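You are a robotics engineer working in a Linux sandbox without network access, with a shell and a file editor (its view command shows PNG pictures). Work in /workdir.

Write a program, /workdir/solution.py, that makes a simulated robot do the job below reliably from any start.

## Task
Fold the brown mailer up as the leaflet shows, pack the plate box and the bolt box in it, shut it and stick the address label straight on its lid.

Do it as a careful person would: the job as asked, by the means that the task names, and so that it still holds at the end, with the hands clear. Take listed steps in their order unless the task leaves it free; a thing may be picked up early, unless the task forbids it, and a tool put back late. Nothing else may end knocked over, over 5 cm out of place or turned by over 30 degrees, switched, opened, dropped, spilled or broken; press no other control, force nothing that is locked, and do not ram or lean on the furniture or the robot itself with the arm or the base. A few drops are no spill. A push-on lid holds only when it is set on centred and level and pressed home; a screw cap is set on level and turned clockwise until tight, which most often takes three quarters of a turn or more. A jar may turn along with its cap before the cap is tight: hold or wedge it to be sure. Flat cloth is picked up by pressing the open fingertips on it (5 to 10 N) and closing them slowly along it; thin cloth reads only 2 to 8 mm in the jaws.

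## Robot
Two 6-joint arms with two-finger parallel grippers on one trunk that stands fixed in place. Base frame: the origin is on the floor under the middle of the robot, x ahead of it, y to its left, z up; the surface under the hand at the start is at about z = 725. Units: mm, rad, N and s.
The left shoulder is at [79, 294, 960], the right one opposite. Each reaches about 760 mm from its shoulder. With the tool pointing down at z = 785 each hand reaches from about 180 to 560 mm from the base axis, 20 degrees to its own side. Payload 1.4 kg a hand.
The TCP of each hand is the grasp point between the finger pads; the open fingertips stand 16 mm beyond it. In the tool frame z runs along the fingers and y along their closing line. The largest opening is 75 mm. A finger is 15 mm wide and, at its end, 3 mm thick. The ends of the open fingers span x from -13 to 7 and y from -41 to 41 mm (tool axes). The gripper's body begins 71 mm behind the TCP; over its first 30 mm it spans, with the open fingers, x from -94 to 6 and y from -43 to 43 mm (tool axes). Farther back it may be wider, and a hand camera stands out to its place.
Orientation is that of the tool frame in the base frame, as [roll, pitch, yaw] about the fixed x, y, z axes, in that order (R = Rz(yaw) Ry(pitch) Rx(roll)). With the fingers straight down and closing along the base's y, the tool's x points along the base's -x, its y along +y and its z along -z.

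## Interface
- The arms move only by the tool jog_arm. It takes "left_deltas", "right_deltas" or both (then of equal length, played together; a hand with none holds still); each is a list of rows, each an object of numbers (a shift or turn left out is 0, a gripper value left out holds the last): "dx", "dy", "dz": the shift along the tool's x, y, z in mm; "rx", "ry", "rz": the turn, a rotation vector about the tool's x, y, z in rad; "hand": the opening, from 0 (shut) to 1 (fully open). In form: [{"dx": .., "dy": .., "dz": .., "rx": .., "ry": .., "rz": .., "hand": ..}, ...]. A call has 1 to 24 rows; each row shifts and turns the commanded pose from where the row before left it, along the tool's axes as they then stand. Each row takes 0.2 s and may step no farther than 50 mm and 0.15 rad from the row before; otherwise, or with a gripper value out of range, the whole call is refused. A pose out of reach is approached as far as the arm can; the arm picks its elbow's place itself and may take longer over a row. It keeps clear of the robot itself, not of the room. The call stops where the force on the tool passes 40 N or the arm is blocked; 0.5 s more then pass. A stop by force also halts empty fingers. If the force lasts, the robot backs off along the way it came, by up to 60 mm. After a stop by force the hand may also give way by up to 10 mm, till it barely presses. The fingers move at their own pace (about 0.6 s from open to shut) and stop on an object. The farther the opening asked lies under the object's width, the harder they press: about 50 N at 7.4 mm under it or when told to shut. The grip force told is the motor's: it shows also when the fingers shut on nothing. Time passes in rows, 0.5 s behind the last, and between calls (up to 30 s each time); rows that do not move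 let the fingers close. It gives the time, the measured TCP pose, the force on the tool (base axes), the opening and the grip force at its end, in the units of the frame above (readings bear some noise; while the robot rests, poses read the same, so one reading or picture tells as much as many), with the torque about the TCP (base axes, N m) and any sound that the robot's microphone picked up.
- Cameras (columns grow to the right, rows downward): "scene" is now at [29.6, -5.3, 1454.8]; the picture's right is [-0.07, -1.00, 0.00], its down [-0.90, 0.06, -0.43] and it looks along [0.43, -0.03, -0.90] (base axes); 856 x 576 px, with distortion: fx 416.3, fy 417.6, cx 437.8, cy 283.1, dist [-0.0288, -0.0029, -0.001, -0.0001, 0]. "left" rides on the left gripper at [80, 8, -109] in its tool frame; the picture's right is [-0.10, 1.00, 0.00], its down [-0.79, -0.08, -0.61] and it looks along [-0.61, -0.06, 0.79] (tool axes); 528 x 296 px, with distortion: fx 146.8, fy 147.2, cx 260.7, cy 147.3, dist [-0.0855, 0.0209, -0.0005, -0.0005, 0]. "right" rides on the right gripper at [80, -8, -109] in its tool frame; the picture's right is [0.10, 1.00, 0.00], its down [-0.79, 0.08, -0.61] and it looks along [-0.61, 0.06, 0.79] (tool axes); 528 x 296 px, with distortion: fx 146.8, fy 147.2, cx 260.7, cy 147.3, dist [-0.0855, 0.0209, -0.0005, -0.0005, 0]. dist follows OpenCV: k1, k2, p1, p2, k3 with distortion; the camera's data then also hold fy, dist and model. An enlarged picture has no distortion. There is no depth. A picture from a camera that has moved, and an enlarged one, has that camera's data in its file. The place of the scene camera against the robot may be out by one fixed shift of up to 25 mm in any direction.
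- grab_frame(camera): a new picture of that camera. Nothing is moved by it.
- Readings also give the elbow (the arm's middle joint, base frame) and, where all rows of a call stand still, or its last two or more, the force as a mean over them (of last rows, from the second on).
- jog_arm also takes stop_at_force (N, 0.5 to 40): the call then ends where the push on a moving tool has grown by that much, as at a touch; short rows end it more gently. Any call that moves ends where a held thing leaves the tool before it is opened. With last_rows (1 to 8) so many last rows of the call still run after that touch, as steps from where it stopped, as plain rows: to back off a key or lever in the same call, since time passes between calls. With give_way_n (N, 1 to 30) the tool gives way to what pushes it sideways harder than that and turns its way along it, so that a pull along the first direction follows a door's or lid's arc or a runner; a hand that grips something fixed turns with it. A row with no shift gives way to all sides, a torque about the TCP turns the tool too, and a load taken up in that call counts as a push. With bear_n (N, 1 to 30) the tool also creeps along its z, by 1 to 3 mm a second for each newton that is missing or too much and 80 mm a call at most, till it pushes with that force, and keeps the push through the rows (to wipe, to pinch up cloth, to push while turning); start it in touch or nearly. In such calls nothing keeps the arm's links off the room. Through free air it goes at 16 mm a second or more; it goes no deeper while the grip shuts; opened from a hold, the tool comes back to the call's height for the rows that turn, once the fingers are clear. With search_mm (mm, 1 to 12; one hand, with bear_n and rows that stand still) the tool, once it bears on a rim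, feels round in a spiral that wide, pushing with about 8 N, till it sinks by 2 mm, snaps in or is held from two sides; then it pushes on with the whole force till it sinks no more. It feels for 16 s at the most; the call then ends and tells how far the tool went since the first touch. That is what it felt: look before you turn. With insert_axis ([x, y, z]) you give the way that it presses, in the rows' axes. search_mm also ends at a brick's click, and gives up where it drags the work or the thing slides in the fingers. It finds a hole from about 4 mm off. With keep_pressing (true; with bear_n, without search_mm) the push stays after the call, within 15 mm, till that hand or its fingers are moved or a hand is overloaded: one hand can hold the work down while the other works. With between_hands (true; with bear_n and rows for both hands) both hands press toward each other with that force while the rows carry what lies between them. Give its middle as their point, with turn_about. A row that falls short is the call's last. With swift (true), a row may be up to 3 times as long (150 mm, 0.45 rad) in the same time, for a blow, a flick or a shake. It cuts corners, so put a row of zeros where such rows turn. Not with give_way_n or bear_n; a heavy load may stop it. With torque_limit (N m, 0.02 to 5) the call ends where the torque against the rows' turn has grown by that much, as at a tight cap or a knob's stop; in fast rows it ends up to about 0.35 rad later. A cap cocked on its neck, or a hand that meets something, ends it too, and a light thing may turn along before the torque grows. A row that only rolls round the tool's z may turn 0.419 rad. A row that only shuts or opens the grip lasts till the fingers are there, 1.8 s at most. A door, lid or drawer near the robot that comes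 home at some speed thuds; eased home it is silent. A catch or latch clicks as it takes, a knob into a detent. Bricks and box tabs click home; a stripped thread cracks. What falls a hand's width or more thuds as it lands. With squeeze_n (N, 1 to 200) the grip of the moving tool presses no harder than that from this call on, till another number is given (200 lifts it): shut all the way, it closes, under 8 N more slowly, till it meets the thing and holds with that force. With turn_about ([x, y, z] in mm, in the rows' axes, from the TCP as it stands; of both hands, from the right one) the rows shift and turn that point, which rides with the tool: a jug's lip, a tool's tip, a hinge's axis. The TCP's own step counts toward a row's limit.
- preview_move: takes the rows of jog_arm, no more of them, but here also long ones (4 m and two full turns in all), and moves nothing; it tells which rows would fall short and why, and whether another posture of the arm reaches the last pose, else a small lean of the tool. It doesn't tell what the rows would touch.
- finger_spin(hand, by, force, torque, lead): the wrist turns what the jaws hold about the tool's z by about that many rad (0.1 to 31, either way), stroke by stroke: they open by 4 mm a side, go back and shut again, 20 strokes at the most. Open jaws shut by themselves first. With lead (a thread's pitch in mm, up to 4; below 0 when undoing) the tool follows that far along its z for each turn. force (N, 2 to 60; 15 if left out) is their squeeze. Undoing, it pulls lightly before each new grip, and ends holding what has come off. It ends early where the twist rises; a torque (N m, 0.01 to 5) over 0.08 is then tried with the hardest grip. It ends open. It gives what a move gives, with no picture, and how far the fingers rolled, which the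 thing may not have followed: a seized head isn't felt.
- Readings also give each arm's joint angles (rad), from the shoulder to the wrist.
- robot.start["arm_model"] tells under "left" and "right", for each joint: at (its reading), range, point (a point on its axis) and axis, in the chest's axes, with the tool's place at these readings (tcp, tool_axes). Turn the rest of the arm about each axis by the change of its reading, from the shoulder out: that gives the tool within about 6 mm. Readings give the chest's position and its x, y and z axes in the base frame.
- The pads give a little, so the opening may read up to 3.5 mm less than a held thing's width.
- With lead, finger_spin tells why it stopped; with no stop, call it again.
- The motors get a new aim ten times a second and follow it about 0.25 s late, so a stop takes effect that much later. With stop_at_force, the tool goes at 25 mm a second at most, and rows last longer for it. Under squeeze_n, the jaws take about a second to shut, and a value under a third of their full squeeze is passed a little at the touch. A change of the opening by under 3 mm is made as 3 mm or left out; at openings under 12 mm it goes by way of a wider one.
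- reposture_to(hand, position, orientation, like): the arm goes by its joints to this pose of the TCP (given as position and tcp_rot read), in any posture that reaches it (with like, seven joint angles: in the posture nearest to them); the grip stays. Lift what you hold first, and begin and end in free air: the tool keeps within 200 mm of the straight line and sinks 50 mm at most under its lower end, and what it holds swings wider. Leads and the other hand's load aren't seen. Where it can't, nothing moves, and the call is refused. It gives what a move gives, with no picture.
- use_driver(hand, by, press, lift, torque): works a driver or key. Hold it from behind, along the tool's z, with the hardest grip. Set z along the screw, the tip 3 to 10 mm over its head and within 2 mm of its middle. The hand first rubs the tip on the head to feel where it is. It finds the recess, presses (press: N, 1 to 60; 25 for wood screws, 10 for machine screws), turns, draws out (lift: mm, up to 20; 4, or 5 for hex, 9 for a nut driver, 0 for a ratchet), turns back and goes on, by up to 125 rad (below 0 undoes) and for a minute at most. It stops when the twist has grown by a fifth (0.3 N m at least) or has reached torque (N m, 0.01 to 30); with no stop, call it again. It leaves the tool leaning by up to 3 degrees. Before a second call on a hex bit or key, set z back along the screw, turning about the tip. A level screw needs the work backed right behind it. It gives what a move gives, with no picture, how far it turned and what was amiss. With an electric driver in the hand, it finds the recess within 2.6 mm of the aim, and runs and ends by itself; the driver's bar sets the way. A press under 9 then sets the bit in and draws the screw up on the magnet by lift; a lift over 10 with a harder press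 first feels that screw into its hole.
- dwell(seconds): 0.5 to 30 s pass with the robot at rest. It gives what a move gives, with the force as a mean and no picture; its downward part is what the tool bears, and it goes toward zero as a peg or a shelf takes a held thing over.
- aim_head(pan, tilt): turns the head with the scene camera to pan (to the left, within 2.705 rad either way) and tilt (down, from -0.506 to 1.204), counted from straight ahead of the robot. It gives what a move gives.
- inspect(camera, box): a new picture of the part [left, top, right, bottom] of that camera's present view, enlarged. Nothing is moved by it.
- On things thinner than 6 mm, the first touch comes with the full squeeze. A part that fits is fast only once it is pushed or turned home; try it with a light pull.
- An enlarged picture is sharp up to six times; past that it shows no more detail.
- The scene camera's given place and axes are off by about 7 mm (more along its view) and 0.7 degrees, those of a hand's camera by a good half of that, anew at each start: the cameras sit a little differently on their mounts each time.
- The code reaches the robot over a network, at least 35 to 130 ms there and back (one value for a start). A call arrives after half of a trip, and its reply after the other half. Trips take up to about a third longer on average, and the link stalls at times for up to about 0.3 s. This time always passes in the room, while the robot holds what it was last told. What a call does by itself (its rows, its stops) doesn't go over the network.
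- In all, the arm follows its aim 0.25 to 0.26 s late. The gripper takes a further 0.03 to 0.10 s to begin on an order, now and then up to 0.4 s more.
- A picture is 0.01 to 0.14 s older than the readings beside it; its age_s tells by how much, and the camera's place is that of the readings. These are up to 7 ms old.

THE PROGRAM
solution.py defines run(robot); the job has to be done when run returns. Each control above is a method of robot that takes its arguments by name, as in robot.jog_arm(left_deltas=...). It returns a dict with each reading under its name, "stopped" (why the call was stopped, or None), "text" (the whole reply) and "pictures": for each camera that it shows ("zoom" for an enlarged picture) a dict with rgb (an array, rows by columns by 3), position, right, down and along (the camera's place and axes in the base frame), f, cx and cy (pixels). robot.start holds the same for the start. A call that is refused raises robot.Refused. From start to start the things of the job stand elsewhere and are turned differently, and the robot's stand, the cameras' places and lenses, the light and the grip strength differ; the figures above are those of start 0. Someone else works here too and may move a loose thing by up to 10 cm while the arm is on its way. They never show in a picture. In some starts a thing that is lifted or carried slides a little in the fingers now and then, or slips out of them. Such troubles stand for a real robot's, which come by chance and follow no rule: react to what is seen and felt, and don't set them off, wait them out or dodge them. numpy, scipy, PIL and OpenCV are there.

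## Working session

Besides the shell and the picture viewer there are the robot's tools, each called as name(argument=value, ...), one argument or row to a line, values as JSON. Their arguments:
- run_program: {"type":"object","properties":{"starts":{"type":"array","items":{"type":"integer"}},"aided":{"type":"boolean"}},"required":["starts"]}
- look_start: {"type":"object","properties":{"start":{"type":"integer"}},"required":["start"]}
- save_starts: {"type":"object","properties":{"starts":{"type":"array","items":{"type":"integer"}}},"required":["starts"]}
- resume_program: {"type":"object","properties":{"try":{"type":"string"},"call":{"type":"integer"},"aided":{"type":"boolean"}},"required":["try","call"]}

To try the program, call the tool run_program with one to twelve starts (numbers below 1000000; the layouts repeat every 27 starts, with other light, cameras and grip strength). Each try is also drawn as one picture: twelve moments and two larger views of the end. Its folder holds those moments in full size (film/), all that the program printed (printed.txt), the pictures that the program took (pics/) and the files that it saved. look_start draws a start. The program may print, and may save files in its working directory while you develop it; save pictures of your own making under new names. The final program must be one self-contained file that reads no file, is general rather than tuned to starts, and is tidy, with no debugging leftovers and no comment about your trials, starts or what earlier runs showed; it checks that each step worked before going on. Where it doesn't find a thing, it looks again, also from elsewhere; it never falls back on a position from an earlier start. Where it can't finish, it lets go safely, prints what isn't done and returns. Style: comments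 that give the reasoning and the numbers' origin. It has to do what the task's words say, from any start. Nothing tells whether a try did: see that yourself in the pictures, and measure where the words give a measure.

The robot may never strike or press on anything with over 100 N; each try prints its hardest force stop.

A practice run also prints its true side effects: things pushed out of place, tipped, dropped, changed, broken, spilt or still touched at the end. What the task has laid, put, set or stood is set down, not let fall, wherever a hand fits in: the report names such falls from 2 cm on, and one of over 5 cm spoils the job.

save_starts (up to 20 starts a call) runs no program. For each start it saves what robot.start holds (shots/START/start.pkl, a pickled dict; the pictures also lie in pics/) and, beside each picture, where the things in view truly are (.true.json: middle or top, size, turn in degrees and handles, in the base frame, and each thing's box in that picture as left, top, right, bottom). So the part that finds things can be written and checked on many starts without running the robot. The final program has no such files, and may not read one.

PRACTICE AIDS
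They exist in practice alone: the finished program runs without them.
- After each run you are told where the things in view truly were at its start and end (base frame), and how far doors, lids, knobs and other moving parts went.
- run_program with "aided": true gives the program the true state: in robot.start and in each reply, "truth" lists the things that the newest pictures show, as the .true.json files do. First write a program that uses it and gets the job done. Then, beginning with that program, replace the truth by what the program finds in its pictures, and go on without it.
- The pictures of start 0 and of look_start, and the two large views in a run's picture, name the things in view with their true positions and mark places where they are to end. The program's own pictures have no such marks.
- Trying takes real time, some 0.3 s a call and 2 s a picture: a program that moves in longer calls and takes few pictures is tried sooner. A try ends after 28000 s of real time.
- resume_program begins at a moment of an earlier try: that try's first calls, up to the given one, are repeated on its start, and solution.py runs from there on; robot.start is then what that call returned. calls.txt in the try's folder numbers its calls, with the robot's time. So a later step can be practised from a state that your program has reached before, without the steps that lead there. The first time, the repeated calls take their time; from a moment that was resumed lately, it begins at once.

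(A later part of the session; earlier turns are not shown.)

```bash
cd /workdir && cat src/m_job.py src/n_place.py
```

```text
# ---------------------------------------------------------------- the job

# Where fingertips may stand on the card: x from, to, y from, to.
BASE = (-100, 100, -58, 58)
FLAPS = {"left": (-168, -110, -58, 58), "right": (110, 168, -58, 58)}


def stack(aims):
    return np.array([a.tcp for a in aims]), np.array([a.R for a in aims])


def together(*works):
    return {hand: sum((work.get(hand, []) for work in works), []) for hand in HANDS if any(hand in work for work in works)}


def sweep(name, low, high, step=20):
    return [{name: angle} for angle in np.arange(low, high + 1, step)]


class Job:
    def __init__(self, robot):
        self.robot, self.rig = robot, Rig(robot)
        self.table, self.edge = 725.0, 0.0
        self.mailer, self.angles = None, dict.fromkeys(CREASES, np.float64(0))
        self.blocks, self.things = {}, {}
        self.holding, self.packed = None, set()
        self.scene, self.scene_error = robot.start["pictures"]["scene"], (np.eye(3), np.zeros(3))

    # ------------------------------------------------------------ looking

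    def view(self, camera, points=None):
        """A new picture; with `points` an enlarged one of the part that shows them."""
        rig = self.rig
        error = self.scene_error if camera == "scene" else rig.camera_error(camera, rig.read(camera))
        balls = [rig.balls(h, rig.here(h)) for h in HANDS]
        balls = np.vstack([b[0] for b in balls]), np.concatenate([b[1] for b in balls])
        if points is None:
            picture = self.robot.grab_frame(camera=camera)["pictures"][camera]
            self.scene = picture if camera == "scene" else self.scene
        else:
            whole = View(self.scene, balls, error)
            pixels = whole.project(points)
            low, high = np.maximum(pixels.min(0) - 20, 0), np.minimum(pixels.max(0) + 20, whole.size - 1)
            picture = self.robot.inspect(camera=camera, box=[int(v) for v in (*low, *high)])["pictures"]["zoom"]
        return View(picture, balls, error)

    def find_mailer(self):
        """Searches the whole table for the mailer, with both hands out of the way."""
        self.park()
        view = self.view("scene")
        card = Card(locate_card(view, self.angles, self.table)[1], self.angles)
        card, found, _ = fit_card([view], card, {"place": (15, 4), "camera": (3, 0.3)}, (8, 6, 4, 3, 3))
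        self.mailer = card.frame
        self.note(f"find {share(found):.2f} {self.mailer.origin} {self.mailer.yaw:.0f}")
        return share(found)

    def look(self, *doubts, place=(6, 2)):
        """Measures the mailer anew. Each doubt is a list of shapes that some creases may have by now;
        `place` says how far (mm, degrees) it may have moved. Gives the share of its outline that was found."""
        region = self.mailer(np.vstack([card_points({**self.angles, **shape}) for shapes in ([{}], *doubts) for shape in shapes]))
        view = self.view("scene", np.vstack([region + 20 * way for way in np.r_[np.eye(3), -np.eye(3)][[0, 1, 3, 4]]]))
        slack = {"place": place, "camera": (0.7, 0.1), **{name: 2.5 for name in CREASES}}
        card, found, _ = fit_card([view], Card(self.mailer, self.angles), slack, (40, 30, 20, 12, 8, 5, 4, 4))
        for shapes in doubts:
            card = likeliest(view, card, shapes)
        if doubts:
            card, found, _ = fit_card([view], card, {**slack, "place": (3, 1)}, (8, 5, 4, 4))
        self.note(f"look share {share(found):.2f} moved {self.mailer.local(card.frame.origin)[:2]} {card.frame.yaw - self.mailer.yaw:.1f}")
        self.shown(view, card, doubts)
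        self.mailer, self.angles = card.frame, card.angles
        return share(found)

    def shown(self, view, card, doubts):
        pass

    def viewpoints(self, hand, count):
        """Poses over the blank whose pictures show much of its outline, with the wrist as varied as can be."""
        random, tree, outline = np.random.default_rng(1), self.obstacles(), self.mailer(card_points({}))
        options = []
        while len(options) < 150:
            R = pointing(random.uniform(-180, 180), random.uniform(0, 55), random.uniform(-180, 180))
            aim = Aim(self.mailer(random.uniform(-200, 200), random.uniform(-130, 250), random.uniform(60, 140)), R, 0)
            # The hand's camera sits 80 mm out and 109 mm back, and looks 38 degrees across the fingers.
            sight = unit(outline - aim.tcp - R @ vec(80, 0, -109)) @ R
            shown = (np.abs(sight @ vec(0.79, 0, 0.61)) < 0.85 * (sight @ vec(-0.61, 0, 0.79))) & (sight[:, 0] > -0.85)
            if shown.mean() > 0.55 and self.reach(hand, [aim]) > 0.2 and self.clearance(hand, [aim], tree)[0] > 50:
                options.append(aim)
        joints = self.rig.arms[hand].solve(*stack(options))[0]
        chosen = [int(np.argmax([a.point[2] - 200 * a.R[2, 2] for a in options]))]
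        while len(chosen) < count:
            chosen.append(np.linalg.norm(joints[:, None] - joints[chosen], axis=2).min(1).argmax())
        return [options[chosen[0]]] + [options[i] for i in sorted(chosen[1:], key=lambda i: joints[i, 5])]

    def calibrate(self):
        calibration = Calibration(self.rig, self.mailer)
        for hand in HANDS:
            for aim in self.viewpoints(hand, 8):
                self.travel(hand, aim)
                self.rig.wait(0.5)
                view = self.view(hand)
                _, found, covariance = fit_card([view], Card(self.mailer, {}), {"camera": (15, 5)}, (25, 25, 16, 12, 8, 5, 4, 3, 3))
                if share(found) > 0.65:
                    misses = calibration.add_view(hand, view, covariance[-6:, -6:])
                    self.mailer = calibration.frame()
            # Pictures leave some doubt how far the camera is behind the fingertips; a touch settles it.
            options = [Aim(p, pointing(0, 0, 180), 0) for p in self.mailer(card_points({}, ("base", "front", "back", "lid")))
                       if abs(self.mailer.local(p)[0]) < 80 and -100 < self.mailer.local(p)[1] < 220]
            spot = max(options, key=lambda a: self.reach(hand, [a])).moved(CARD / 2 * UP)
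            self.travel(hand, spot.moved(25 * UP))
            self.rig.touch(hand, spot)
            misses = calibration.add_touch(hand)
            self.mailer = calibration.frame()
            self.let_go(hand)
            self.park()
        view = self.view("scene", self.mailer(card_points({})))
        found = fit_card([view], Card(self.mailer, {}), {"camera": (15, 1)}, (40, 30, 16, 12, 8, 5, 4, 3, 3))[1]
        self.scene_error = view.error()
        self.note(f"calibrated {calibration.found * 10} misses {misses * 10} scene {share(found):.2f} {view.eye - view.told[0]}")

    # ------------------------------------------------------------ getting about

    def obstacles(self, card=True):
        clouds = list(self.things.values()) + ([self.mailer(card_points(self.angles))] if card and self.mailer is not None else [])
        return cKDTree(np.vstack(clouds + [np.zeros(3)]))

    def clearance(self, hand, aims, tree, table=True):
        """For each aim the arm's least distance from things, table, robot and other arm."""
        opening = self.rig.opening(hand) if aims[-1].opening is None else aims[-1].opening
        centres, radii = balls = arm_balls(self.rig.arms[hand], *stack(aims), opening)
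        free = np.minimum(tree.query(centres)[0] - 3, centres[..., 2] - self.table + 20 * (not table)) - radii
        return np.minimum(free.min(-1), gap(balls, self.rig.balls(OTHER[hand])) - 15)

    def reach(self, hand, aims):
        return self.rig.margin(hand, *stack(aims)).min()

    def room(self, hand, aims, names):
        """How much room (mm) aims in the mailer's frame leave to things and to the named panels.
        The distance from the arm's limits counts too, with 100 mm for a radian."""
        arm, aims = self.rig.arms[hand], [a.placed(self.mailer) for a in aims]
        tree = cKDTree(np.vstack([self.mailer(card_points(self.angles, names)), *self.things.values()]))
        commands = map(np.array, zip(*[arm.command(a) for a in aims]))
        balls = [arm_balls(arm, a.tcp, a.R, a.opening) for a in aims]
        free = min((tree.query(centres)[0] - radii).min() for centres, radii in balls)
        return min(free, 100 * self.reach(hand, aims), 100 * self.rig.margin(hand, *commands).min())

    def home(self, hand, aside=400):
        return Aim(vec(300, -SIDE[hand] * aside, self.table + 230), pointing(0, 10, 180), self.rig.aims[hand].opening)

    def park(self):
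        """Takes the hands that hold nothing to the sides, where they hide nothing."""
        for hand in HANDS:
            if hand != self.holding:
                self.travel(hand, self.home(hand))

    def travel(self, hand, goal):
        """Takes a hand that is clear of everything to `goal`. Where something is in the way, three
        waypoints (near the start, halfway, near the goal) are shifted at random till it is passed."""
        rig, random = self.rig, np.random.default_rng(0)
        if np.linalg.norm(goal.point - rig.aims[hand].point) < 1 and np.allclose(goal.R, rig.aims[hand].R):
            return
        tree = self.obstacles()
        start = Aim(rig.aims[hand].point, rig.aims[hand].R, goal.opening, at=rig.aims[hand].at)
        need = min(20, self.clearance(hand, [start, goal], tree).min() - 1)
        margin = min(0.06, self.reach(hand, [start, goal]) - 0.01)
        direct = rig.glide(hand, start, goal)
        anchors = start, direct[(len(direct) - 1) // 2], goal

        def rate(shifts):
            stops = [start] + [a.moved(shift) for a, shift in zip(anchors, shifts) if shift.any()] + [goal]
            path = [a for one, two in zip(stops, stops[1:]) for a in rig.glide(hand, one, two)]
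            lack = np.maximum(need - self.clearance(hand, path, tree), 0) + 300 * np.maximum(margin - rig.margin(hand, *stack(path)), 0)
            return lack.sum() + 3 * lack.max() + 0.01 * np.abs(shifts).sum(), lack.max(), shifts, path
        best = rate(np.zeros((3, 3)))
        for attempt in range(400):
            if best[1] < 0.5 + attempt / 100:
                break
            change = random.normal((0, 0, 0.5), 1, (3, 3)) * random.choice((10, 30, 60)) * (random.random((3, 1)) < 0.6)
            best = min(best, rate(best[2] * (random.random() > 0.1) + change), key=lambda option: option[0])
        self.note(f"travel {hand} attempt {attempt} lack {best[1]:.0f} need {need:.0f}")
        rig.go({hand: best[3]}, step=45, swing=0.145)

    def note(self, *text):
        pass

    # ------------------------------------------------------------ holding the card down

    def holder(self, hand, panel, cost, work=(), shapes=()):
        """The best way for `hand` to stand with both fingertips on the rectangle `panel` (mailer frame), and
        its score. It keeps clear of the other hand's aims `work` and of the card as it is and in all `shapes`.
        `cost` rates a spot in mm."""
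        rig, (x0, x1, y0, y1), z = self.rig, panel, CARD
        options = []
        for stance, tilt, azimuth in itertools.product((62,), (0, 12, 24, 36), range(0, 360, 30)):
            for camera in (azimuth, azimuth + 180) if tilt else (azimuth,):
                R = pointing(azimuth, tilt, camera)
                dx, dy = np.abs(R[:2, 1]) * stance / 2 + 8
                if x1 - x0 > 2 * dx and y1 - y0 > 2 * dy:
                    options += [Aim((x, y, z), R, stance) for x in np.arange(x0 + dx, x1 - dx, 15)
                                for y in np.linspace(y0 + dy, y1 - dy, 5)]
        price = np.array([0.1 * cost(*a.point[:2]) + 0.35 * np.degrees(np.arccos(-a.R[2, 2])) for a in options])
        tcp, R = stack(options)
        margin = np.minimum(rig.margin(hand, self.mailer(tcp), self.mailer.R @ R), (self.mailer(tcp)[:, 0] - self.edge - 25) / 100)
        other, work = rig.arms[OTHER[hand]], [a.placed(self.mailer) for a in work] + [rig.aims[OTHER[hand]]]
        poses = [pose for a in work for pose in ((a.tcp, a.R), other.true(*other.command(a)))]
        balls = arm_balls(other, *map(np.array, zip(*poses)), max(a.opening or 0 for a in work))
        worker = cKDTree(balls[0].reshape(-1, 3)), np.tile(balls[1], len(poses))
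        cards = np.vstack([card_points({**self.angles, **shape}) for shape in ({}, *shapes)])
        tree = cKDTree(np.vstack([self.mailer(cards[cards[:, 2] > z + 7]), *self.things.values()]))
        best = -1e9, None, 0, 0
        for i in sorted(np.flatnonzero(margin > 0.15), key=lambda i: price[i]):
            if 20 - price[i] < best[0]:
                break
            aim = options[i].placed(self.mailer)
            centres, radii = rig.balls(hand, aim, aim.opening)
            pressed = rig.arms[hand].command(aim.moved(0, force=-26 * UP))
            if rig.margin(hand, *pressed) < 0.08:
                continue
            distance, nearest = worker[0].query([centres, arm_balls(rig.arms[hand], *pressed, aim.opening)[0]], 12)
            apart = ((distance - worker[1][nearest]).min((0, 2)) - radii).min() - 3
            free = (tree.query([centres, centres + 25 * UP])[0] - radii).min() - 5
            score = sum(min(room, 20) / 2 + 5 * min(room - 7, 0) for room in (apart, free)) - price[i]
            if score > best[0]:
                best = score, options[i], free, apart
        if best[1]:
            self.note(f"holder {hand} free {best[2]:.0f} apart {best[3]:.0f} at {best[1].point} z {best[1].R[:, 2] * 10} x {best[1].R[:, 0] * 10}")
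        return best[:2]

    def hold(self, hand, *wishes, force=26):
        """Holds the card down; the wishes are those of `holder`."""
        stand = self.holder(hand, *wishes)[1]
        if stand is None:
            raise Blocked("no place to hold the card down")
        self.stand_on(hand, stand.placed(self.mailer), force)

    def stand_on(self, hand, aim, force):
        self.travel(hand, aim.moved(25 * UP))
        self.rig.press(hand, aim, force)
        self.holding = hand

    def let_go(self, hand, rise=30):
        aim, self.holding = self.rig.aims[hand], None
        self.rig.go({hand: [aim.moved(0), aim.moved(rise * UP)]}, step=15)

    # ------------------------------------------------------------ placing the mailer

    def space(self, frames):
        """How far (mm) the card would be from other things, and its base from the table's edge, at each frame."""
        outline = card_points(self.angles)[::5, None]
        distance = self.obstacles(card=False).query(frames(outline), distance_upper_bound=60)[0].min(0)
        corners = frames(np.array(list(itertools.product(BASE[:2], BASE[2:], [0])))[:, None])
        return np.minimum(np.minimum(distance, 60), corners[..., 0].min(0) - self.edge + 15)

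    def rate(self, frames, work):
        """The room (mm; 100 for a radian from the arms' limits) that `work` would have with the mailer at each frame."""
        rig, things, card = self.rig, self.obstacles(card=False), cKDTree(card_points(self.angles))
        room = self.space(frames) + 5
        for hand in HANDS:
            arm = rig.arms[hand]
            if hand not in work and not self.side_closed('left'):
                # It will have to hold the base down, which it can to 620 mm from its first joint.
                room = np.minimum(room, (620 - np.linalg.norm((frames(50 * SIDE[hand], 0, 0) - arm.foot)[:, :2], axis=1)) / 2)
            for step in work.get(hand, ()):
                live = np.flatnonzero(room > -15)
                aim = step.placed(frames[live])
                centres, radii = arm_balls(arm, aim.tcp, aim.R, step.opening)
                rooms = [room[live], 100 * rig.margin(hand, aim.tcp, aim.R), 100 * rig.margin(hand, *arm.command(aim)) + 4,
                         (things.query(centres, distance_upper_bound=80)[0] - radii).min(1),
                         (card.query(frames[live].local(np.swapaxes(centres[:, -LINKS:], 0, 1)), distance_upper_bound=80)[0].T - radii[-LINKS:]).min(1) + 10]
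                if step.tcp[2] < 25 and step.force[2] < -5:
                    rooms.append(aim.tcp[:, 0] - self.edge - 25)
                room[live] = np.min(rooms, 0)
        return room

    def worth(self, frames, work):
        """The room for `work`, where more than 20 mm add little and less than 10 count threefold."""
        return np.interp(self.rate(frames, work), (-100, 10, 20, 35), (-320, 10, 20, 26))

    def best_place(self, work):
        """The best frame for `work` that is not needlessly far away: its score, its worth and the frame."""
        x, y, yaw = np.reshape(np.meshgrid(range(340, 520, 15), range(-180, 290, 20), range(-130, -45, 8)), (3, -1))
        places = Frame(np.c_[x, y, 0 * x + self.table], yaw)
        worth = self.worth(places, together(work, self.handle()))
        scores = worth - 0.03 * np.linalg.norm(places.origin - self.mailer.origin, axis=1) - 0.08 * np.abs(wrap(yaw - self.mailer.yaw))
        return scores.max(), worth[scores.argmax()], places[scores.argmax()]

    def arrange(self, *works):
        """Moves the mailer, if need be, to where one of the `works` has room, and gives that work's number."""
        goal = None
        for count in range(7):
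            here = np.array([self.worth(self.mailer[None], work)[0] for work in works])
            if here.max() < 14 and goal is None:
                _, best, goal = max(map(self.best_place, works), key=lambda option: option[0])
            if goal is None or here.max() > min(best - 4, 14) - 2 * count:
                break
            self.note(f"arrange from {self.mailer.origin[:2]} {self.mailer.yaw:.0f} worth {here} to {goal.origin[:2]} {goal.yaw:.0f} worth {best:.0f}")
            (self.drag if self.handle() else self.slide)(self.route(goal))
        self.note(f"arranged {self.mailer.origin[:2]} {self.mailer.yaw:.0f} worth {here}")
        if here.max() < -15:
            raise Blocked("there is no room")
        return int(here.argmax())

    def handle(self):
        """The pinch on a wall by which the box can be dragged, as work; none if it has to be slid."""
        if self.holding and self.rig.aims[self.holding].opening < 10:
            return {self.holding: [self.rig.aims[self.holding].placed(self.mailer.inverse())]}
        return {"right": [front_grip()]} if all(map(self.side_closed, HANDS)) and self.bent("lid") < 45 else {}

    def bent(self, *creases):
        return sum(self.angles.get(name, 0.0) for name in creases)

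    def side_closed(self, hand):
        return self.bent(f"{hand} outer") > 78 and self.bent(f"{hand} outer", f"{hand} top", f"{hand} inner") > 250

    def route(self, goal):
        """Frames that lead the mailer to `goal` past the other things. It may turn either way round."""
        start, best = self.mailer, (np.inf,)
        shifts = np.array(list(itertools.product(range(-120, 121, 15), range(-120, 121, 15), [0])), float)
        links = (np.linalg.norm(shifts[:, None] - shifts, axis=-1) / 10) ** 2
        spin = wrap(goal.yaw - start.yaw)
        for angle in [spin] + [spin - 360 * np.sign(spin)] * int(abs(spin) > 90):
            parts = np.linspace(0, 1, int(max(abs(angle) / 10, np.linalg.norm(goal.origin - start.origin) / 25)) + 3)
            stations = [Frame(start.origin + (goal.origin - start.origin) * t + shifts, np.full(len(shifts), start.yaw + angle * t)) for t in parts]
            costs = [np.maximum(20 - self.space(f), 0) ** 2 + np.maximum(f.origin[:, 0] - 530, 0) ** 2 / 10 + 4 for f in stations]
            costs[0] = costs[-1] = np.where(shifts.any(1), np.inf, 0)
            chain, cost = cheapest_chain(costs, links)
            best = min(best, (cost, [f[i] for f, i in zip(stations, chain)]), key=lambda b: b[0])
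        self.note(f"route cost {best[0]:.0f} space {min(self.space(f[None])[0] for f in best[1]):.0f}")
        return best[1]

    def footholds(self, hand, stroke):
        """The best ways for a shut fingertip to stand on level card while the mailer goes through the frames
        `stroke`. For each its room (mm), its spot in the mailer's frame, and its aims as one array."""
        rig, poses, spots = self.rig, panel_poses(self.angles), []
        for name, (R, t) in poses.items():
            low, high = SAMPLES[name].min(0) + 22, SAMPLES[name].max(0) - 22
            if abs(R[2, 2]) > cos(4) and (low < high)[:2].all() and "wing" not in name:
                spots += [R @ vec(x, y, 0) + t + CARD / 2 * UP for x in (low[0], high[0]) for y in (low[1], high[1])]
        cards, things, options = card_points(self.angles), self.obstacles(card=False), []
        ways = [(0, 0), (0, 15), (0, 30)] + [(SIDE[hand] * a, t) for a in (45, 90) for t in (15, 30)]
        for spot in spots:
            raised, best = cKDTree(np.vstack([cards[cards[:, 2] > spot[2] + 7], 999 * UP])), (-np.inf,)
            for (azimuth, tilt), camera in itertools.product(ways, (0, 180)):
                R = pointing(azimuth, tilt, azimuth + camera)
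                aim = Aim(stroke(spot), np.tile(R, (len(stroke.yaw), 1, 1)), 0)
                room = min(100 * rig.margin(hand, aim.tcp, aim.R).min(), aim.point[:, 0].min() - self.edge - 15, 25)
                if room - tilt / 6 > max(best[0], 0):
                    centres, radii = rig.balls(hand, aim, 0)
                    free = np.minimum(things.query(centres)[0], raised.query(stroke.local(np.swapaxes(centres, 0, 1)))[0].T)
                    best = max(best, (min(room, (free - radii).min()) - tilt / 6, spot, aim), key=lambda b: b[0])
            options += [best] * int(best[0] > 2)
        return options

    def slide(self, frames, force=11):
        """Draws the mailer along `frames`, or the first of them, by a fingertip of each hand. One hand could
        not turn it, since the card rubs on the table as far out as its panels reach."""
        rig, pair = self.rig, None
        self.release()
        self.park()
        for count in (12, 8, 5, 3, 2):
            stroke = Frame([f.origin for f in frames[:count]], [f.yaw for f in frames[:count]])
            worth = lambda left, right: min(left[0], right[0], 15) + min(np.linalg.norm(left[1] - right[1]), 280) / 8
            pairs = sorted(itertools.product(*[self.footholds(h, stroke) for h in HANDS]), key=lambda p: -worth(*p))
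            apart = lambda left, right: gap(rig.balls("left", left[2], 0), rig.balls("right", right[2], 0)).min()
            pair = next((p for p in pairs[:150] if worth(*p) > 24 and apart(*p) > 45), None)
            if pair:
                break
        else:
            raise Blocked("the mailer is out of reach")
        self.note(f"slide {len(stroke.yaw)} of {len(frames)} worth {worth(*pair):.0f}", *[f"{p[0]:.0f} {p[1][:2]} {p[2].R[0, :, 2] * 10}" for p in pair])
        ways = {hand: [Aim(point, aim.R[0], 0) for point in aim.point] for hand, (_, _, aim) in zip(HANDS, pair)}
        for hand in HANDS:
            self.travel(hand, ways[hand][0].moved(25 * UP))
        for hand in HANDS:
            rig.press(hand, ways[hand][0], force)
        # The card's friction on the table, about 0.35, bends the soft arms back: it is fed forward, and what
        # they still lag is made up for on the way.
        bias, last = {hand: np.zeros(3) for hand in HANDS}, len(stroke.yaw) - 1
        for k in [*range(1, last), last, last, last]:
            ahead = {hand: (ways[hand][k].point - rig.tip(hand)) * (1 - UP) for hand in HANDS}
            if k == last and max(map(np.linalg.norm, ahead.values())) < 3:
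                break
            rig.go({hand: ways[hand][k].moved(bias[hand], force=force * (0.35 * way / (np.linalg.norm(way) + 2) - UP))
                    for hand, way in ahead.items()}, step=12)
            for hand in HANDS:
                bias[hand] = np.clip(0.8 * bias[hand] + 0.6 * (ways[hand][k].point - rig.tip(hand)) * (1 - UP) * (not self.dry), -25, 25)
        self.note("slid", *[f"miss {ways[h][-1].point - rig.tip(h)} bias {bias[h]}" for h in HANDS])
        # Bent arms would shoot the card on as they lift.
        rest = {hand: rig.here(hand).moved(0, 0) for hand in HANDS}
        rig.go({hand: [aim.moved(0, force=-force * UP), aim, aim.moved(30 * UP)] for hand, aim in rest.items()}, step=15)
        self.mailer = stroke[-1]
        self.park()
        if self.look(place=(10, 4)) < 0.7:
            self.find_mailer()
            self.look(place=(15, 4))

    def drag(self, frames):
        """Moves the box along `frames` by the wall that a hand holds."""
        self.park()
        self.hold_front()
        rig, hand = self.rig, self.holding
        held = rig.aims[hand]
        grip = rig.here(hand, held.at).moved(0, held.opening, -3 * UP).placed(self.mailer.inverse())
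        rig.go({hand: [grip.placed(frame) for frame in frames]}, step=15, swing=0.06)
        rig.go({hand: rig.aims[hand].moved(0, force=held.force)}, step=8)
        self.mailer = frames[-1]
        self.look(place=(8, 3))

    # ------------------------------------------------------------ folding

    def play(self, hand, aims, **options):
        """Plays aims given in the mailer's frame. A hand that holds the card down leans against their push."""
        paths = {hand: [a.placed(self.mailer) for a in aims]}
        if self.holding == OTHER[hand]:
            stand = self.rig.aims[self.holding]
            paths[self.holding] = [stand.moved(0, force=stand.force * UP - 0.7 * a.force * (1 - UP))
                                   for a in paths[hand]]
        self.rig.go(paths, **options)
```

```bash
cd /workdir && cat src/o_fold.py src/p_pack.py src/q_shut.py
```

```text
    def track(self, hand, aims, stride=2, **options):
        """Plays pushes a few at a time, each time making up for how far the soft arm has fallen short.
        That is done along the push only: friction ties the finger to the card in the other ways."""
        bias = 0.0
        for k in range(0, len(aims), stride):
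            part = aims[k:k + stride]
            self.play(hand, [a.moved(bias * unit(a.force), force=a.force) for a in part], **options)
            miss = part[-1].point - self.mailer.local(self.rig.tip(hand, part[-1].at))
            bias = np.clip(bias + 0.7 * miss @ unit(part[-1].force) * (not self.dry), -20, 20)
            self.trace(f"miss {miss} bias {bias:.0f}", hand)

    def pry(self, move, rolls=(26, 44)):
        """The first hold on the edge is only as deep as the card is thick; once the flap stays up a little,
        the finger takes it again from lower down."""
        rig, hand, hinge, stand, inner, wide = self.rig, move.hand, move.hinge, move.stand, move.inner, move.wide
        self.travel(hand, stand.moved(25 * UP).placed(self.mailer))
        self.play(hand, [stand.moved(6 * UP)], step=8)
        miss = (stand.point - self.mailer.local(rig.tip(hand, stand.at))) * (1 - UP)
        both = Aim(stand.tcp + move.R @ inner(0) + miss, move.R, wide, at=inner(0))
        self.play(hand, [both.moved(3 * UP), both, both.moved(0, force=-10 * UP)], step=8)
        push, axis = -23 * UP, self.mailer.R @ np.cross(hinge.flat, hinge.raised)
        for _ in range(2):
            rig.go({hand: rig.here(hand, inner(0.6 * wide)).moved(0, force=push)}, step=8)
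        rig.go({hand: [rig.aims[hand].moved(0, 0, push)] * 3}, squeeze_n=14)
        pivot = rig.here(hand, inner(rig.opening(hand)))

        def rolled(angle, opening, width, part=1.0):
            # The squeeze draws the inner fingertip towards the crease, where it would catch: pull against that.
            force = part * push - 4 * min(angle / 25, 1) * self.mailer.R @ hinge.flat
            return Aim(pivot.point, turn(axis * np.radians(angle)) @ pivot.R, opening, force, inner(width))
        for k, roll in enumerate(rolls):
            if k:
                rig.go({hand: [rolled(1, 0, move.length + 8)] * 3}, squeeze_n=14)
            width = rig.opening(hand)
            rig.go({hand: [rolled(a, 0, width) for a in np.linspace(k, roll, 8)]}, swing=0.06)
            self.trace(f"rolled from {width:.0f}", hand)
            rig.go({hand: [rolled(roll, wide, wide)] * 3}, squeeze_n=200)
            rig.go({hand: [rolled(a, wide, wide, 1 if k + 1 < len(rolls) else 0.4) for a in np.linspace(roll, 1, 4)]}, swing=0.1)
        last = rig.aims[hand]
        rig.go({hand: [last.moved(0), last.moved(45 * UP)]}, step=12)

    def start_flap(self, name, moves):
        """Pries the named flap in one of the given ways, while the other hand holds the base."""
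        move = moves[self.arrange(*[move.work for move in moves])]
        self.hold(OTHER[move.hand], BASE, lambda x, y: abs(x + 40 * SIDE[move.hand]) + abs(y), move.work[move.hand], force=15)
        self.pry(move)
        self.let_go(OTHER[move.hand])
        self.angles[name] = 18

    def fold_front(self):
        moves = [FrontFold(hand, self.angles["front"]) for hand in HANDS]
        move = moves[self.arrange(*[move.work for move in moves])]
        hand = move.hand
        self.travel(hand, move.entry[0].placed(self.mailer))
        self.hold(OTHER[hand], BASE, lambda x, y: abs(x + SIDE[hand] * 30) + 2 * y, move.work[hand], move.shapes, force=22)
        self.play(hand, move.entry, step=10)
        self.track(hand, move.arc, step=10)
        self.rig.wait(8)
        self.trace("over", hand)
        self.play(hand, move.out, step=15)
        self.angles["front"] = 81
        self.let_go(OTHER[hand])

    def fold_back(self, move):
        hand, grip = move.hand, move.grip
        self.arrange(move.work)
        self.travel(hand, move.entry[0].placed(self.mailer))
        self.hold(OTHER[hand], BASE, lambda x, y: abs(x) - 2 * y, move.first[::2], [{"back": a} for a in (70, 86)])
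        self.play(hand, move.entry, step=10)
        self.play(hand, [grip(0, 0, w, 24, 5) for w in (40, 30, 20, 10, 7)], step=10)
        self.play(hand, [grip(0, 0, 0, 24, 6)] * 3, squeeze_n=12)
        self.trace("pinched", hand)
        self.track(hand, move.first, step=12)
        self.trace("up", hand)
        # The lid would come down on a hand that stands on the base, so that hand moves to the side flap.
        self.play(hand, [grip(a) for a in (74, 64, 54, 44)], step=20)
        self.let_go(OTHER[hand], 70)
        self.angles["back"] = 44
        self.hold(OTHER[hand], FLAPS[OTHER[hand]], lambda x, y: abs(x), move.second[::2], [{"back": a} for a in (90, 110, 125, move.over)])
        self.track(hand, move.second, step=12)
        self.rig.wait(8)
        self.trace("over", hand)
        self.play(hand, [grip(a) for a in np.linspace(move.over, 82, 7)], step=20)
        self.play(hand, [grip(82).moved(0, 30)] * 2, squeeze_n=200)
        self.play(hand, [grip(82).moved(-60 * grip(82).R[:, 2], 30)], step=15)
        self.angles.update({"back": 81, f"{hand} wing": 5})
        self.let_go(OTHER[hand])

    def pusher(self, hand, stations):
        """Aims for a shut fingertip at each station (point, push, the card's shape there; mailer frame).
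        Of all chains of attitudes, it takes the one that keeps best clear of card, things and joint limits."""
        rig, R = self.rig, self.mailer.R @ ATTITUDES
        other, costs = rig.balls(OTHER[hand]), []
        for k, (point, push, shape) in enumerate(stations):
            tree = cKDTree(np.vstack([self.mailer(card_points(shape)), *self.things.values()]))
            # Neither edge of the triangular finger may pass through the card.
            edges = np.vstack([R @ edge for edge in (vec(0, 0, -1), unit(vec(-1, 0, -1)))])
            crossed = Card(self.mailer, shape).cast(self.mailer(point), edges).min(1).reshape(2, -1).min(0) < 100
            cost = np.where(crossed, np.inf, 0.0)
            # The first station must also be open to a hand that comes in along its fingers.
            for back in (0,) if k else (0, 25, 55):
                tcp = self.mailer(point) - np.einsum("nij,nj->ni", R, leading(ATTITUDES, push)) - back * R[..., 2]
                margin = rig.margin(hand, tcp, R)
                cost += np.where(margin > 0.08, (40 * np.maximum(0.35 - margin, 0)) ** 2, np.inf)
                good = np.isfinite(cost)
                centres, radii = balls = arm_balls(rig.arms[hand], tcp[good], R[good], 0)
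                free = np.minimum(tree.query(centres, distance_upper_bound=70)[0], centres[..., 2] - self.table) - radii
                # The farther a part is from the fingertip, the less sure its place.
                need = np.minimum(0.35 * (np.linalg.norm(centres - self.mailer(point), axis=-1) - 10), 25)
                cost[good] += (np.maximum(need - free, 0) ** 2 * 8 / (np.maximum(need, 0) + 3)).max(1) + np.maximum(45 - gap(balls, other), 0) ** 2
            costs.append(cost)
        chain, total = cheapest_chain(costs, SWING_COST)
        self.note(f"pusher cost {total:.0f}", *[f"{np.degrees(np.arctan2(*R[1::-1, 2])):.0f}/{np.degrees(np.arccos(-R[2, 2])):.0f}/{np.degrees(np.arctan2(*R[1::-1, 0])):.0f}" for R in ATTITUDES[chain]])
        return [Aim(point, R, 0, push, leading(R, push)) for (point, push, _), R in zip(stations, ATTITUDES[chain])]

    def push_flap(self, hand, name, over, rest, spot, force, seconds=5):
        """Pushes the standing flap `name` to the angle `over` by a finger on `spot` (panel, x, y), keeps it
        there till the crease has set, and backs out. It should spring back to `rest`."""
        start = self.angles.get(name, 0)
        way = np.sign(over - start)

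        def station(angle, behind, force):
            shape = {**self.angles, name: angle}
            point, normal = outside(shape, *spot, behind if way > 0 else -behind - CARD)
            return point, way * force * normal, shape
        angles = np.linspace(start + 5 * way, over, int(abs(over - start) / 14) + 2)
        first, *arc = self.pusher(hand, [station(start, 18, 1e-3)] + [station(a, 0, force) for a in angles])
        clear = first.moved(-55 * first.R[:, 2])
        self.travel(hand, clear.placed(self.mailer))
        self.play(hand, [first], step=15)
        self.track(hand, arc, 3, step=12)
        self.rig.wait(seconds)
        self.play(hand, [a.moved(0) for a in arc[::-1]] + [first, clear], step=25)
        self.angles[name] = rest
        self.trace("done", hand)

    def fold_ear(self, hand, wall):
        name, holds = f"{hand} {wall} ear", self.holding
        if not holds:
            self.hold(OTHER[hand], FLAPS[OTHER[hand]], lambda x, y: abs(x), force=20)
        self.push_flap(hand, name, 158, 90, (name, SIDE[hand] * 149, 86 if wall == "back" else -86), 1.0)

    def right_wall(self, hand, wall):
        spot = (f"{hand} wing", SIDE[hand] * 128, 195) if wall == "back" else ("front", SIDE[hand] * 70, -108)
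        self.push_flap(hand, wall, 96, 79, spot, 1.0 if wall == "back" else 3.0, 1)

    def flatten_wing(self, hand):
        name = f"{hand} wing"
        self.push_flap(hand, name, -15, 0, (name, SIDE[hand] * 135, 195), 1.2, 4)

    def close_side(self, move):
        rig, hand, root = self.rig, move.hand, move.root
        self.travel(hand, move.entry[0].placed(self.mailer))
        if not self.holding:
            self.hold(OTHER[hand], BASE, lambda x, y: abs(x + 50 * SIDE[hand]) + abs(y), move.work[hand], [move.shape(90, 90)], force=22)
        self.look()
        self.play(hand, move.entry, step=10)
        self.track(hand, move.lift, 4, step=12)
        self.trace("lifted", hand)
        self.track(hand, move.bend, step=10)
        # The inner wall passes the ears only while the outer one stands within 84 to 91 degrees.
        for shift in np.outer((0, 3, -3, 6, -6), root.flat):
            bias = np.zeros(3)
            for aim in move.close[:5]:
                for _ in range(3):
                    self.play(hand, [aim.moved(bias + shift, force=aim.force)], step=6)
                    miss = aim.point + shift - self.mailer.local(rig.tip(hand, fingertip(aim.R, root.flat, rig.opening(hand))))
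                    bias = np.clip(bias + 0.8 * miss * (1, 0, 0.6) * (not self.dry), (-15, 0, -5), (15, 0, 8))
                    if abs(miss[0]) < 1.6 and miss[2] > -4:
                        break
                if miss[2] < -8:
                    self.trace(f"jam {miss}", hand)
                    break
            else:
                break
        self.play(hand, [a.moved(bias * (1, 0, 0) + shift, force=a.force) for a in move.close[5:]], step=6)
        self.play(hand, [move.shut.moved(0, 13, -8 * UP)] * 2)
        self.trace(f"shut palm {self.mailer.local(self.rig.tip(hand, PALM))}", hand)
        self.latch_side(move)

    def latch_side(self, move):
        """Rolling the hand about its palm works as a cam, and brings the tabs over their slots."""
        rig, hand, clicks = self.rig, move.hand, self.rig.clicks

        def press(roll, force, squeeze, opening=0):
            rig.go({hand: [Aim(point, self.mailer.R @ move.attitude(roll), opening, -force * UP, PALM)] * 3}, step=8, swing=0.04, squeeze_n=squeeze)
        for force in (3, 14, 20, 24):
            point = rig.tip(hand, PALM)
            press(7, force, 9)
        for roll, squeeze in ((7, 16), (11, 16), (15, 16), (19, 16), (23, 16), (7, 6), (7, 25), (15, 25), (23, 25)):
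            if rig.clicks > clicks:
                break
            press(roll, 24, squeeze)
        self.trace(f"latch {roll} {squeeze} clicks {rig.clicks - clicks}", hand)
        press(3, 24, 200, 22)
        self.angles.update({f"{hand} outer": 90, f"{hand} top": 82, f"{hand} inner": 97})
        # The hand stays on the finished wall, to hold the box and to move it.
        self.release()
        press(3, 16, 200, 4)
        press(8, 16, 200, 4)
        self.holding = hand

    def release(self):
        """Takes the hand that holds the mailer off it."""
        hand = self.holding
        if not hand:
            return
        aim = self.rig.aims[hand]
        if np.array_equal(aim.at, PALM):
            R = self.mailer.R @ SideRoll(hand).attitude(0)
            self.rig.go({hand: [Aim(aim.point, R, 30, force * UP, PALM) for force in [aim.force[2]] * 3 + [0]]}, step=8)
        elif aim.opening == 0:
            self.rig.go({hand: [aim.moved(0)] + [aim.moved(0, 24)] * 2}, step=8)
        self.let_go(hand, 80)
        self.travel(hand, self.home(hand))

    # ------------------------------------------------------------ packing

    def remember(self, name, block):
        self.blocks[name], self.things[name] = block, block.points()
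        if name == "label":
            self.things["feeder"] = Block(block(0, FEEDER_BEHIND, -FEEDER[2] / 2), block.R, FEEDER).points()

    def survey(self, names):
        """Finds the named things with the scene camera, moving the arms out of its way as need be.
        Gives those that it did not find."""
        missing = list(names)
        for aside in (400, 120, 560):
            for hand in {"right" if name == "label" else "left" for name in missing} - {self.holding}:
                self.travel(hand, self.home(hand, aside))
            view = self.view("scene")
            for name in list(missing):
                block = locate_thing(view, name, self.table + FEEDER[2] * (name == "label"))
                if block is not None:
                    block, matched, _ = fit_block(self.view("scene", block.points()), name, block, (5, 5, 0, 0, 0, 3), (6, 4, 3, 2, 2))
                    self.note(f"survey {name} {block.centre} {block.yaw:.1f} share {matched:.2f}")
                    self.remember(name, block)
                    missing.remove(name)
            if not missing:
                break
        return missing

    def choose_grip(self, name):
        """The left hand's grip (an aim in the box's own axes) and the box's turn in the mailer that leave most room."""
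        block, best, cloud = self.blocks[name], (-np.inf,), self.things.pop(name)
        tree, way = self.obstacles(), lowering(name)
        for lean, end, along in itertools.product(range(-40, 41, 10), (0, 180), (-20, -10, 0, 10, 20)):
            grip = box_grip(name, lean, end, along)
            picks = [grip.placed(block).moved(up * UP) for up in (0, 60)]
            room = min(self.clearance("left", picks, tree, table=False).min(), 100 * self.reach("left", picks))
            for flip in (0, 180):
                puts = [grip.placed(Block(place.centre, place.R @ yawed(flip), place.size)).moved(0, block.size[1] + 4) for place in way]
                rooms = room, self.room("left", puts, ("lid", "tuck", "left wing", "right wing")), 4 * self.room("left", puts, PANELS) + 20
                score = sum(min(r, 25) + 4 * min(r - 10, 0) for r in rooms) - 0.2 * abs(along) - 0.15 * abs(lean)
                if score > best[0]:
                    best = score, grip, yawed(flip), rooms, (lean, end, along, flip)
        self.note("grip", name, best[4], np.array(best[3]))
        self.things[name] = cloud
        return best[1:3]

    def pick(self, name):
        """Takes the box off the table. Gives it as a block in the tool's frame, and its turn in the mailer."""
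        rig = self.rig
        for _ in range(4):
            block, (grip, flip) = self.blocks[name], self.choose_grip(name)
            self.travel("left", grip.placed(block).moved(50 * UP))
            mend = rig.settle("left", grip.placed(block).moved(50 * UP))
            view = self.view("left")
            seen, matched, _ = fit_block(view, name, block, (8, 8, 0, 0, 0, 4))
            self.note(f"hover {(seen.centre - block.centre) * 10} {seen.yaw - block.yaw:.1f} share {matched:.2f}")
            self.seen_block(view, seen)
            if matched > 0.7:
                break
            # It has been moved since it was last seen.
            if self.survey([name]):
                raise GiveUp(f"the {name} is not to be seen")
        else:
            raise Blocked(f"the {name} does not show in the hand's camera")
        rig.go({"left": [mend(grip.placed(seen).moved(up * UP)) for up in (20, 0)]}, step=10)
        rig.go({"left": [rig.aims["left"].moved(0, 0)] * 6}, squeeze_n=20)
        self.trace("gripped", "left")
        if abs(rig.opening("left") - seen.size[1] + 1) > 5:
            raise Blocked(f"the {name} is not between the fingers")
        p, R = rig.pose("left")
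        del self.things[name]
        rig.go({"left": rig.aims["left"].moved(30 * UP)}, step=10)
        return Block((seen.centre - p) @ R * (1, 0, 1), grip.R.T, seen.size), flip

    def pack(self, name):
        rig, way = self.rig, lowering(name)
        self.arrange(*[{"left": [box_grip(name, lean, end, 0).placed(place) for place in way[::2]]} for lean in (-20, 0, 20) for end in (0, 180)])
        self.release()
        if self.survey([name]):
            raise GiveUp(f"the {name} is not to be seen")
        held, flip = self.pick(name)
        carrying = lambda place: Aim(place.centre, place.R @ flip @ held.R.T, 0, at=held.centre).placed(self.mailer)
        self.carry("left", held, carrying(way[0]).moved(15 * UP))
        p, R = rig.pose("left")
        view = self.view("left")
        seen, matched, _ = fit_block(view, name, Block(p + R @ held.centre, R @ held.R, held.size), (8, 1, 3, 1, 5, 1))
        self.note(f"held {held.centre * 10} {(seen.centre - p) @ R * 10} {np.degrees(rotvec(held.R.T @ R.T @ seen.R))} share {matched:.2f}")
        self.seen_block(view, seen)
        mend = rig.settle("left", carrying(way[1]))
        rig.go({"left": [mend(carrying(place)) for place in way[2:]]}, step=5)
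        self.trace(f"down {self.mailer.local(rig.tip('left', held.centre))}", "left")
        rig.go({"left": [rig.aims["left"].moved(0, held.size[1] + 6)] * 3}, squeeze_n=200)
        last = rig.aims["left"]
        rig.go({"left": [last.moved(25 * last.R @ held.R[:, 2]), mend(carrying(way[0])).moved(0, last.opening)]}, step=10)
        self.trace("out", "left")
        self.packed.add(name)

    def carry(self, hand, held, goal):
        self.rig.arms[hand].load = np.array([(*p, 5) for p in held.points(20)])
        try:
            self.travel(hand, goal)
        finally:
            self.rig.arms[hand].load = np.zeros((0, 4))

    def seen_block(self, view, block):
        pass

    # ------------------------------------------------------------ shutting

    def hold_front(self):
        """The right hand pinches the front wall and presses it down."""
        if self.holding:
            return
        grip = front_grip()
        self.travel("right", grip.moved(55 * UP).placed(self.mailer))
        self.play("right", [grip], step=12)
        self.play("right", [grip.moved(0, 0)] * 4, squeeze_n=30)
        self.rig.go({"right": self.rig.here("right").moved(0, 0, -14 * UP)}, step=8, squeeze_n=200)
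        self.holding = "right"

    def fold_wing(self, hand):
        rig = self.rig
        self.arrange(WingFold(hand, self.angles).work)
        self.release()
        move = WingFold(hand, self.angles)
        grip = lambda *a: move.grip(*a).placed(self.mailer)
        self.travel(hand, grip(move.first, 40, 55))
        mend = rig.settle(hand, grip(move.first, 40))
        rig.go({hand: [mend(grip(move.first))] * 3}, squeeze_n=200)
        self.trace("pinched", hand)
        rig.go({hand: [mend(grip(a)) for a in np.linspace(move.first, move.over, 20)]}, swing=0.14)
        rig.wait(5)
        self.trace("over", hand)
        rig.go({hand: [grip(a) for a in np.linspace(move.over, 88, 8)] + [grip(88, 36)] * 2 + [grip(88, 36, 55)]}, swing=0.14)
        self.angles[f"{hand} wing"] = 86

    def fold_tuck(self):
        self.hold_front()
        move = TuckFold(self.angles)
        self.travel("left", move.entry[0].placed(self.mailer))
        self.play("left", move.entry[1:], step=15)
        self.play("left", move.arc[:1] * 3, squeeze_n=200)
        self.trace("pinched", "left")
        self.play("left", move.arc, step=30, swing=0.09)
        self.rig.wait(7)
        self.trace("over", "left")
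        self.play("left", move.forward, step=20)
        self.rig.wait(3)
        self.play("left", move.out, step=15)
        self.angles = {**self.angles, "lid": -2, "tuck": 68}

    def fold_lid(self):
        self.hold_front()
        move = LidFold(dict(self.angles))
        self.travel("left", move.entry.placed(self.mailer))
        self.play("left", move.bend, step=10)
        self.angles.update({"lid": 10, "tuck": 150})
        self.trace(f"bent {self.mailer.local(self.rig.tip('left', PALM))}", "left")
        self.release()
        self.track("left", move.carry, 3, step=12)
        self.trace("carried", "left")
        self.play("left", move.roll, swing=0.08)
        self.trace("rolled", "left")
        self.track("left", move.press, step=8)
        self.play("left", [move.pressing(90, 90, 74, force) for force in (8, 8, 14, 14)])
        self.rig.wait(5)
        self.trace(f"pressed {self.mailer.local(self.rig.tip('left', self.rig.aims['left'].at))}", "left")
        self.angles.update({"lid": 90, "tuck": 90})
        self.let_go("left", 50)

    def trace(self, tag, hand):
        pass
```

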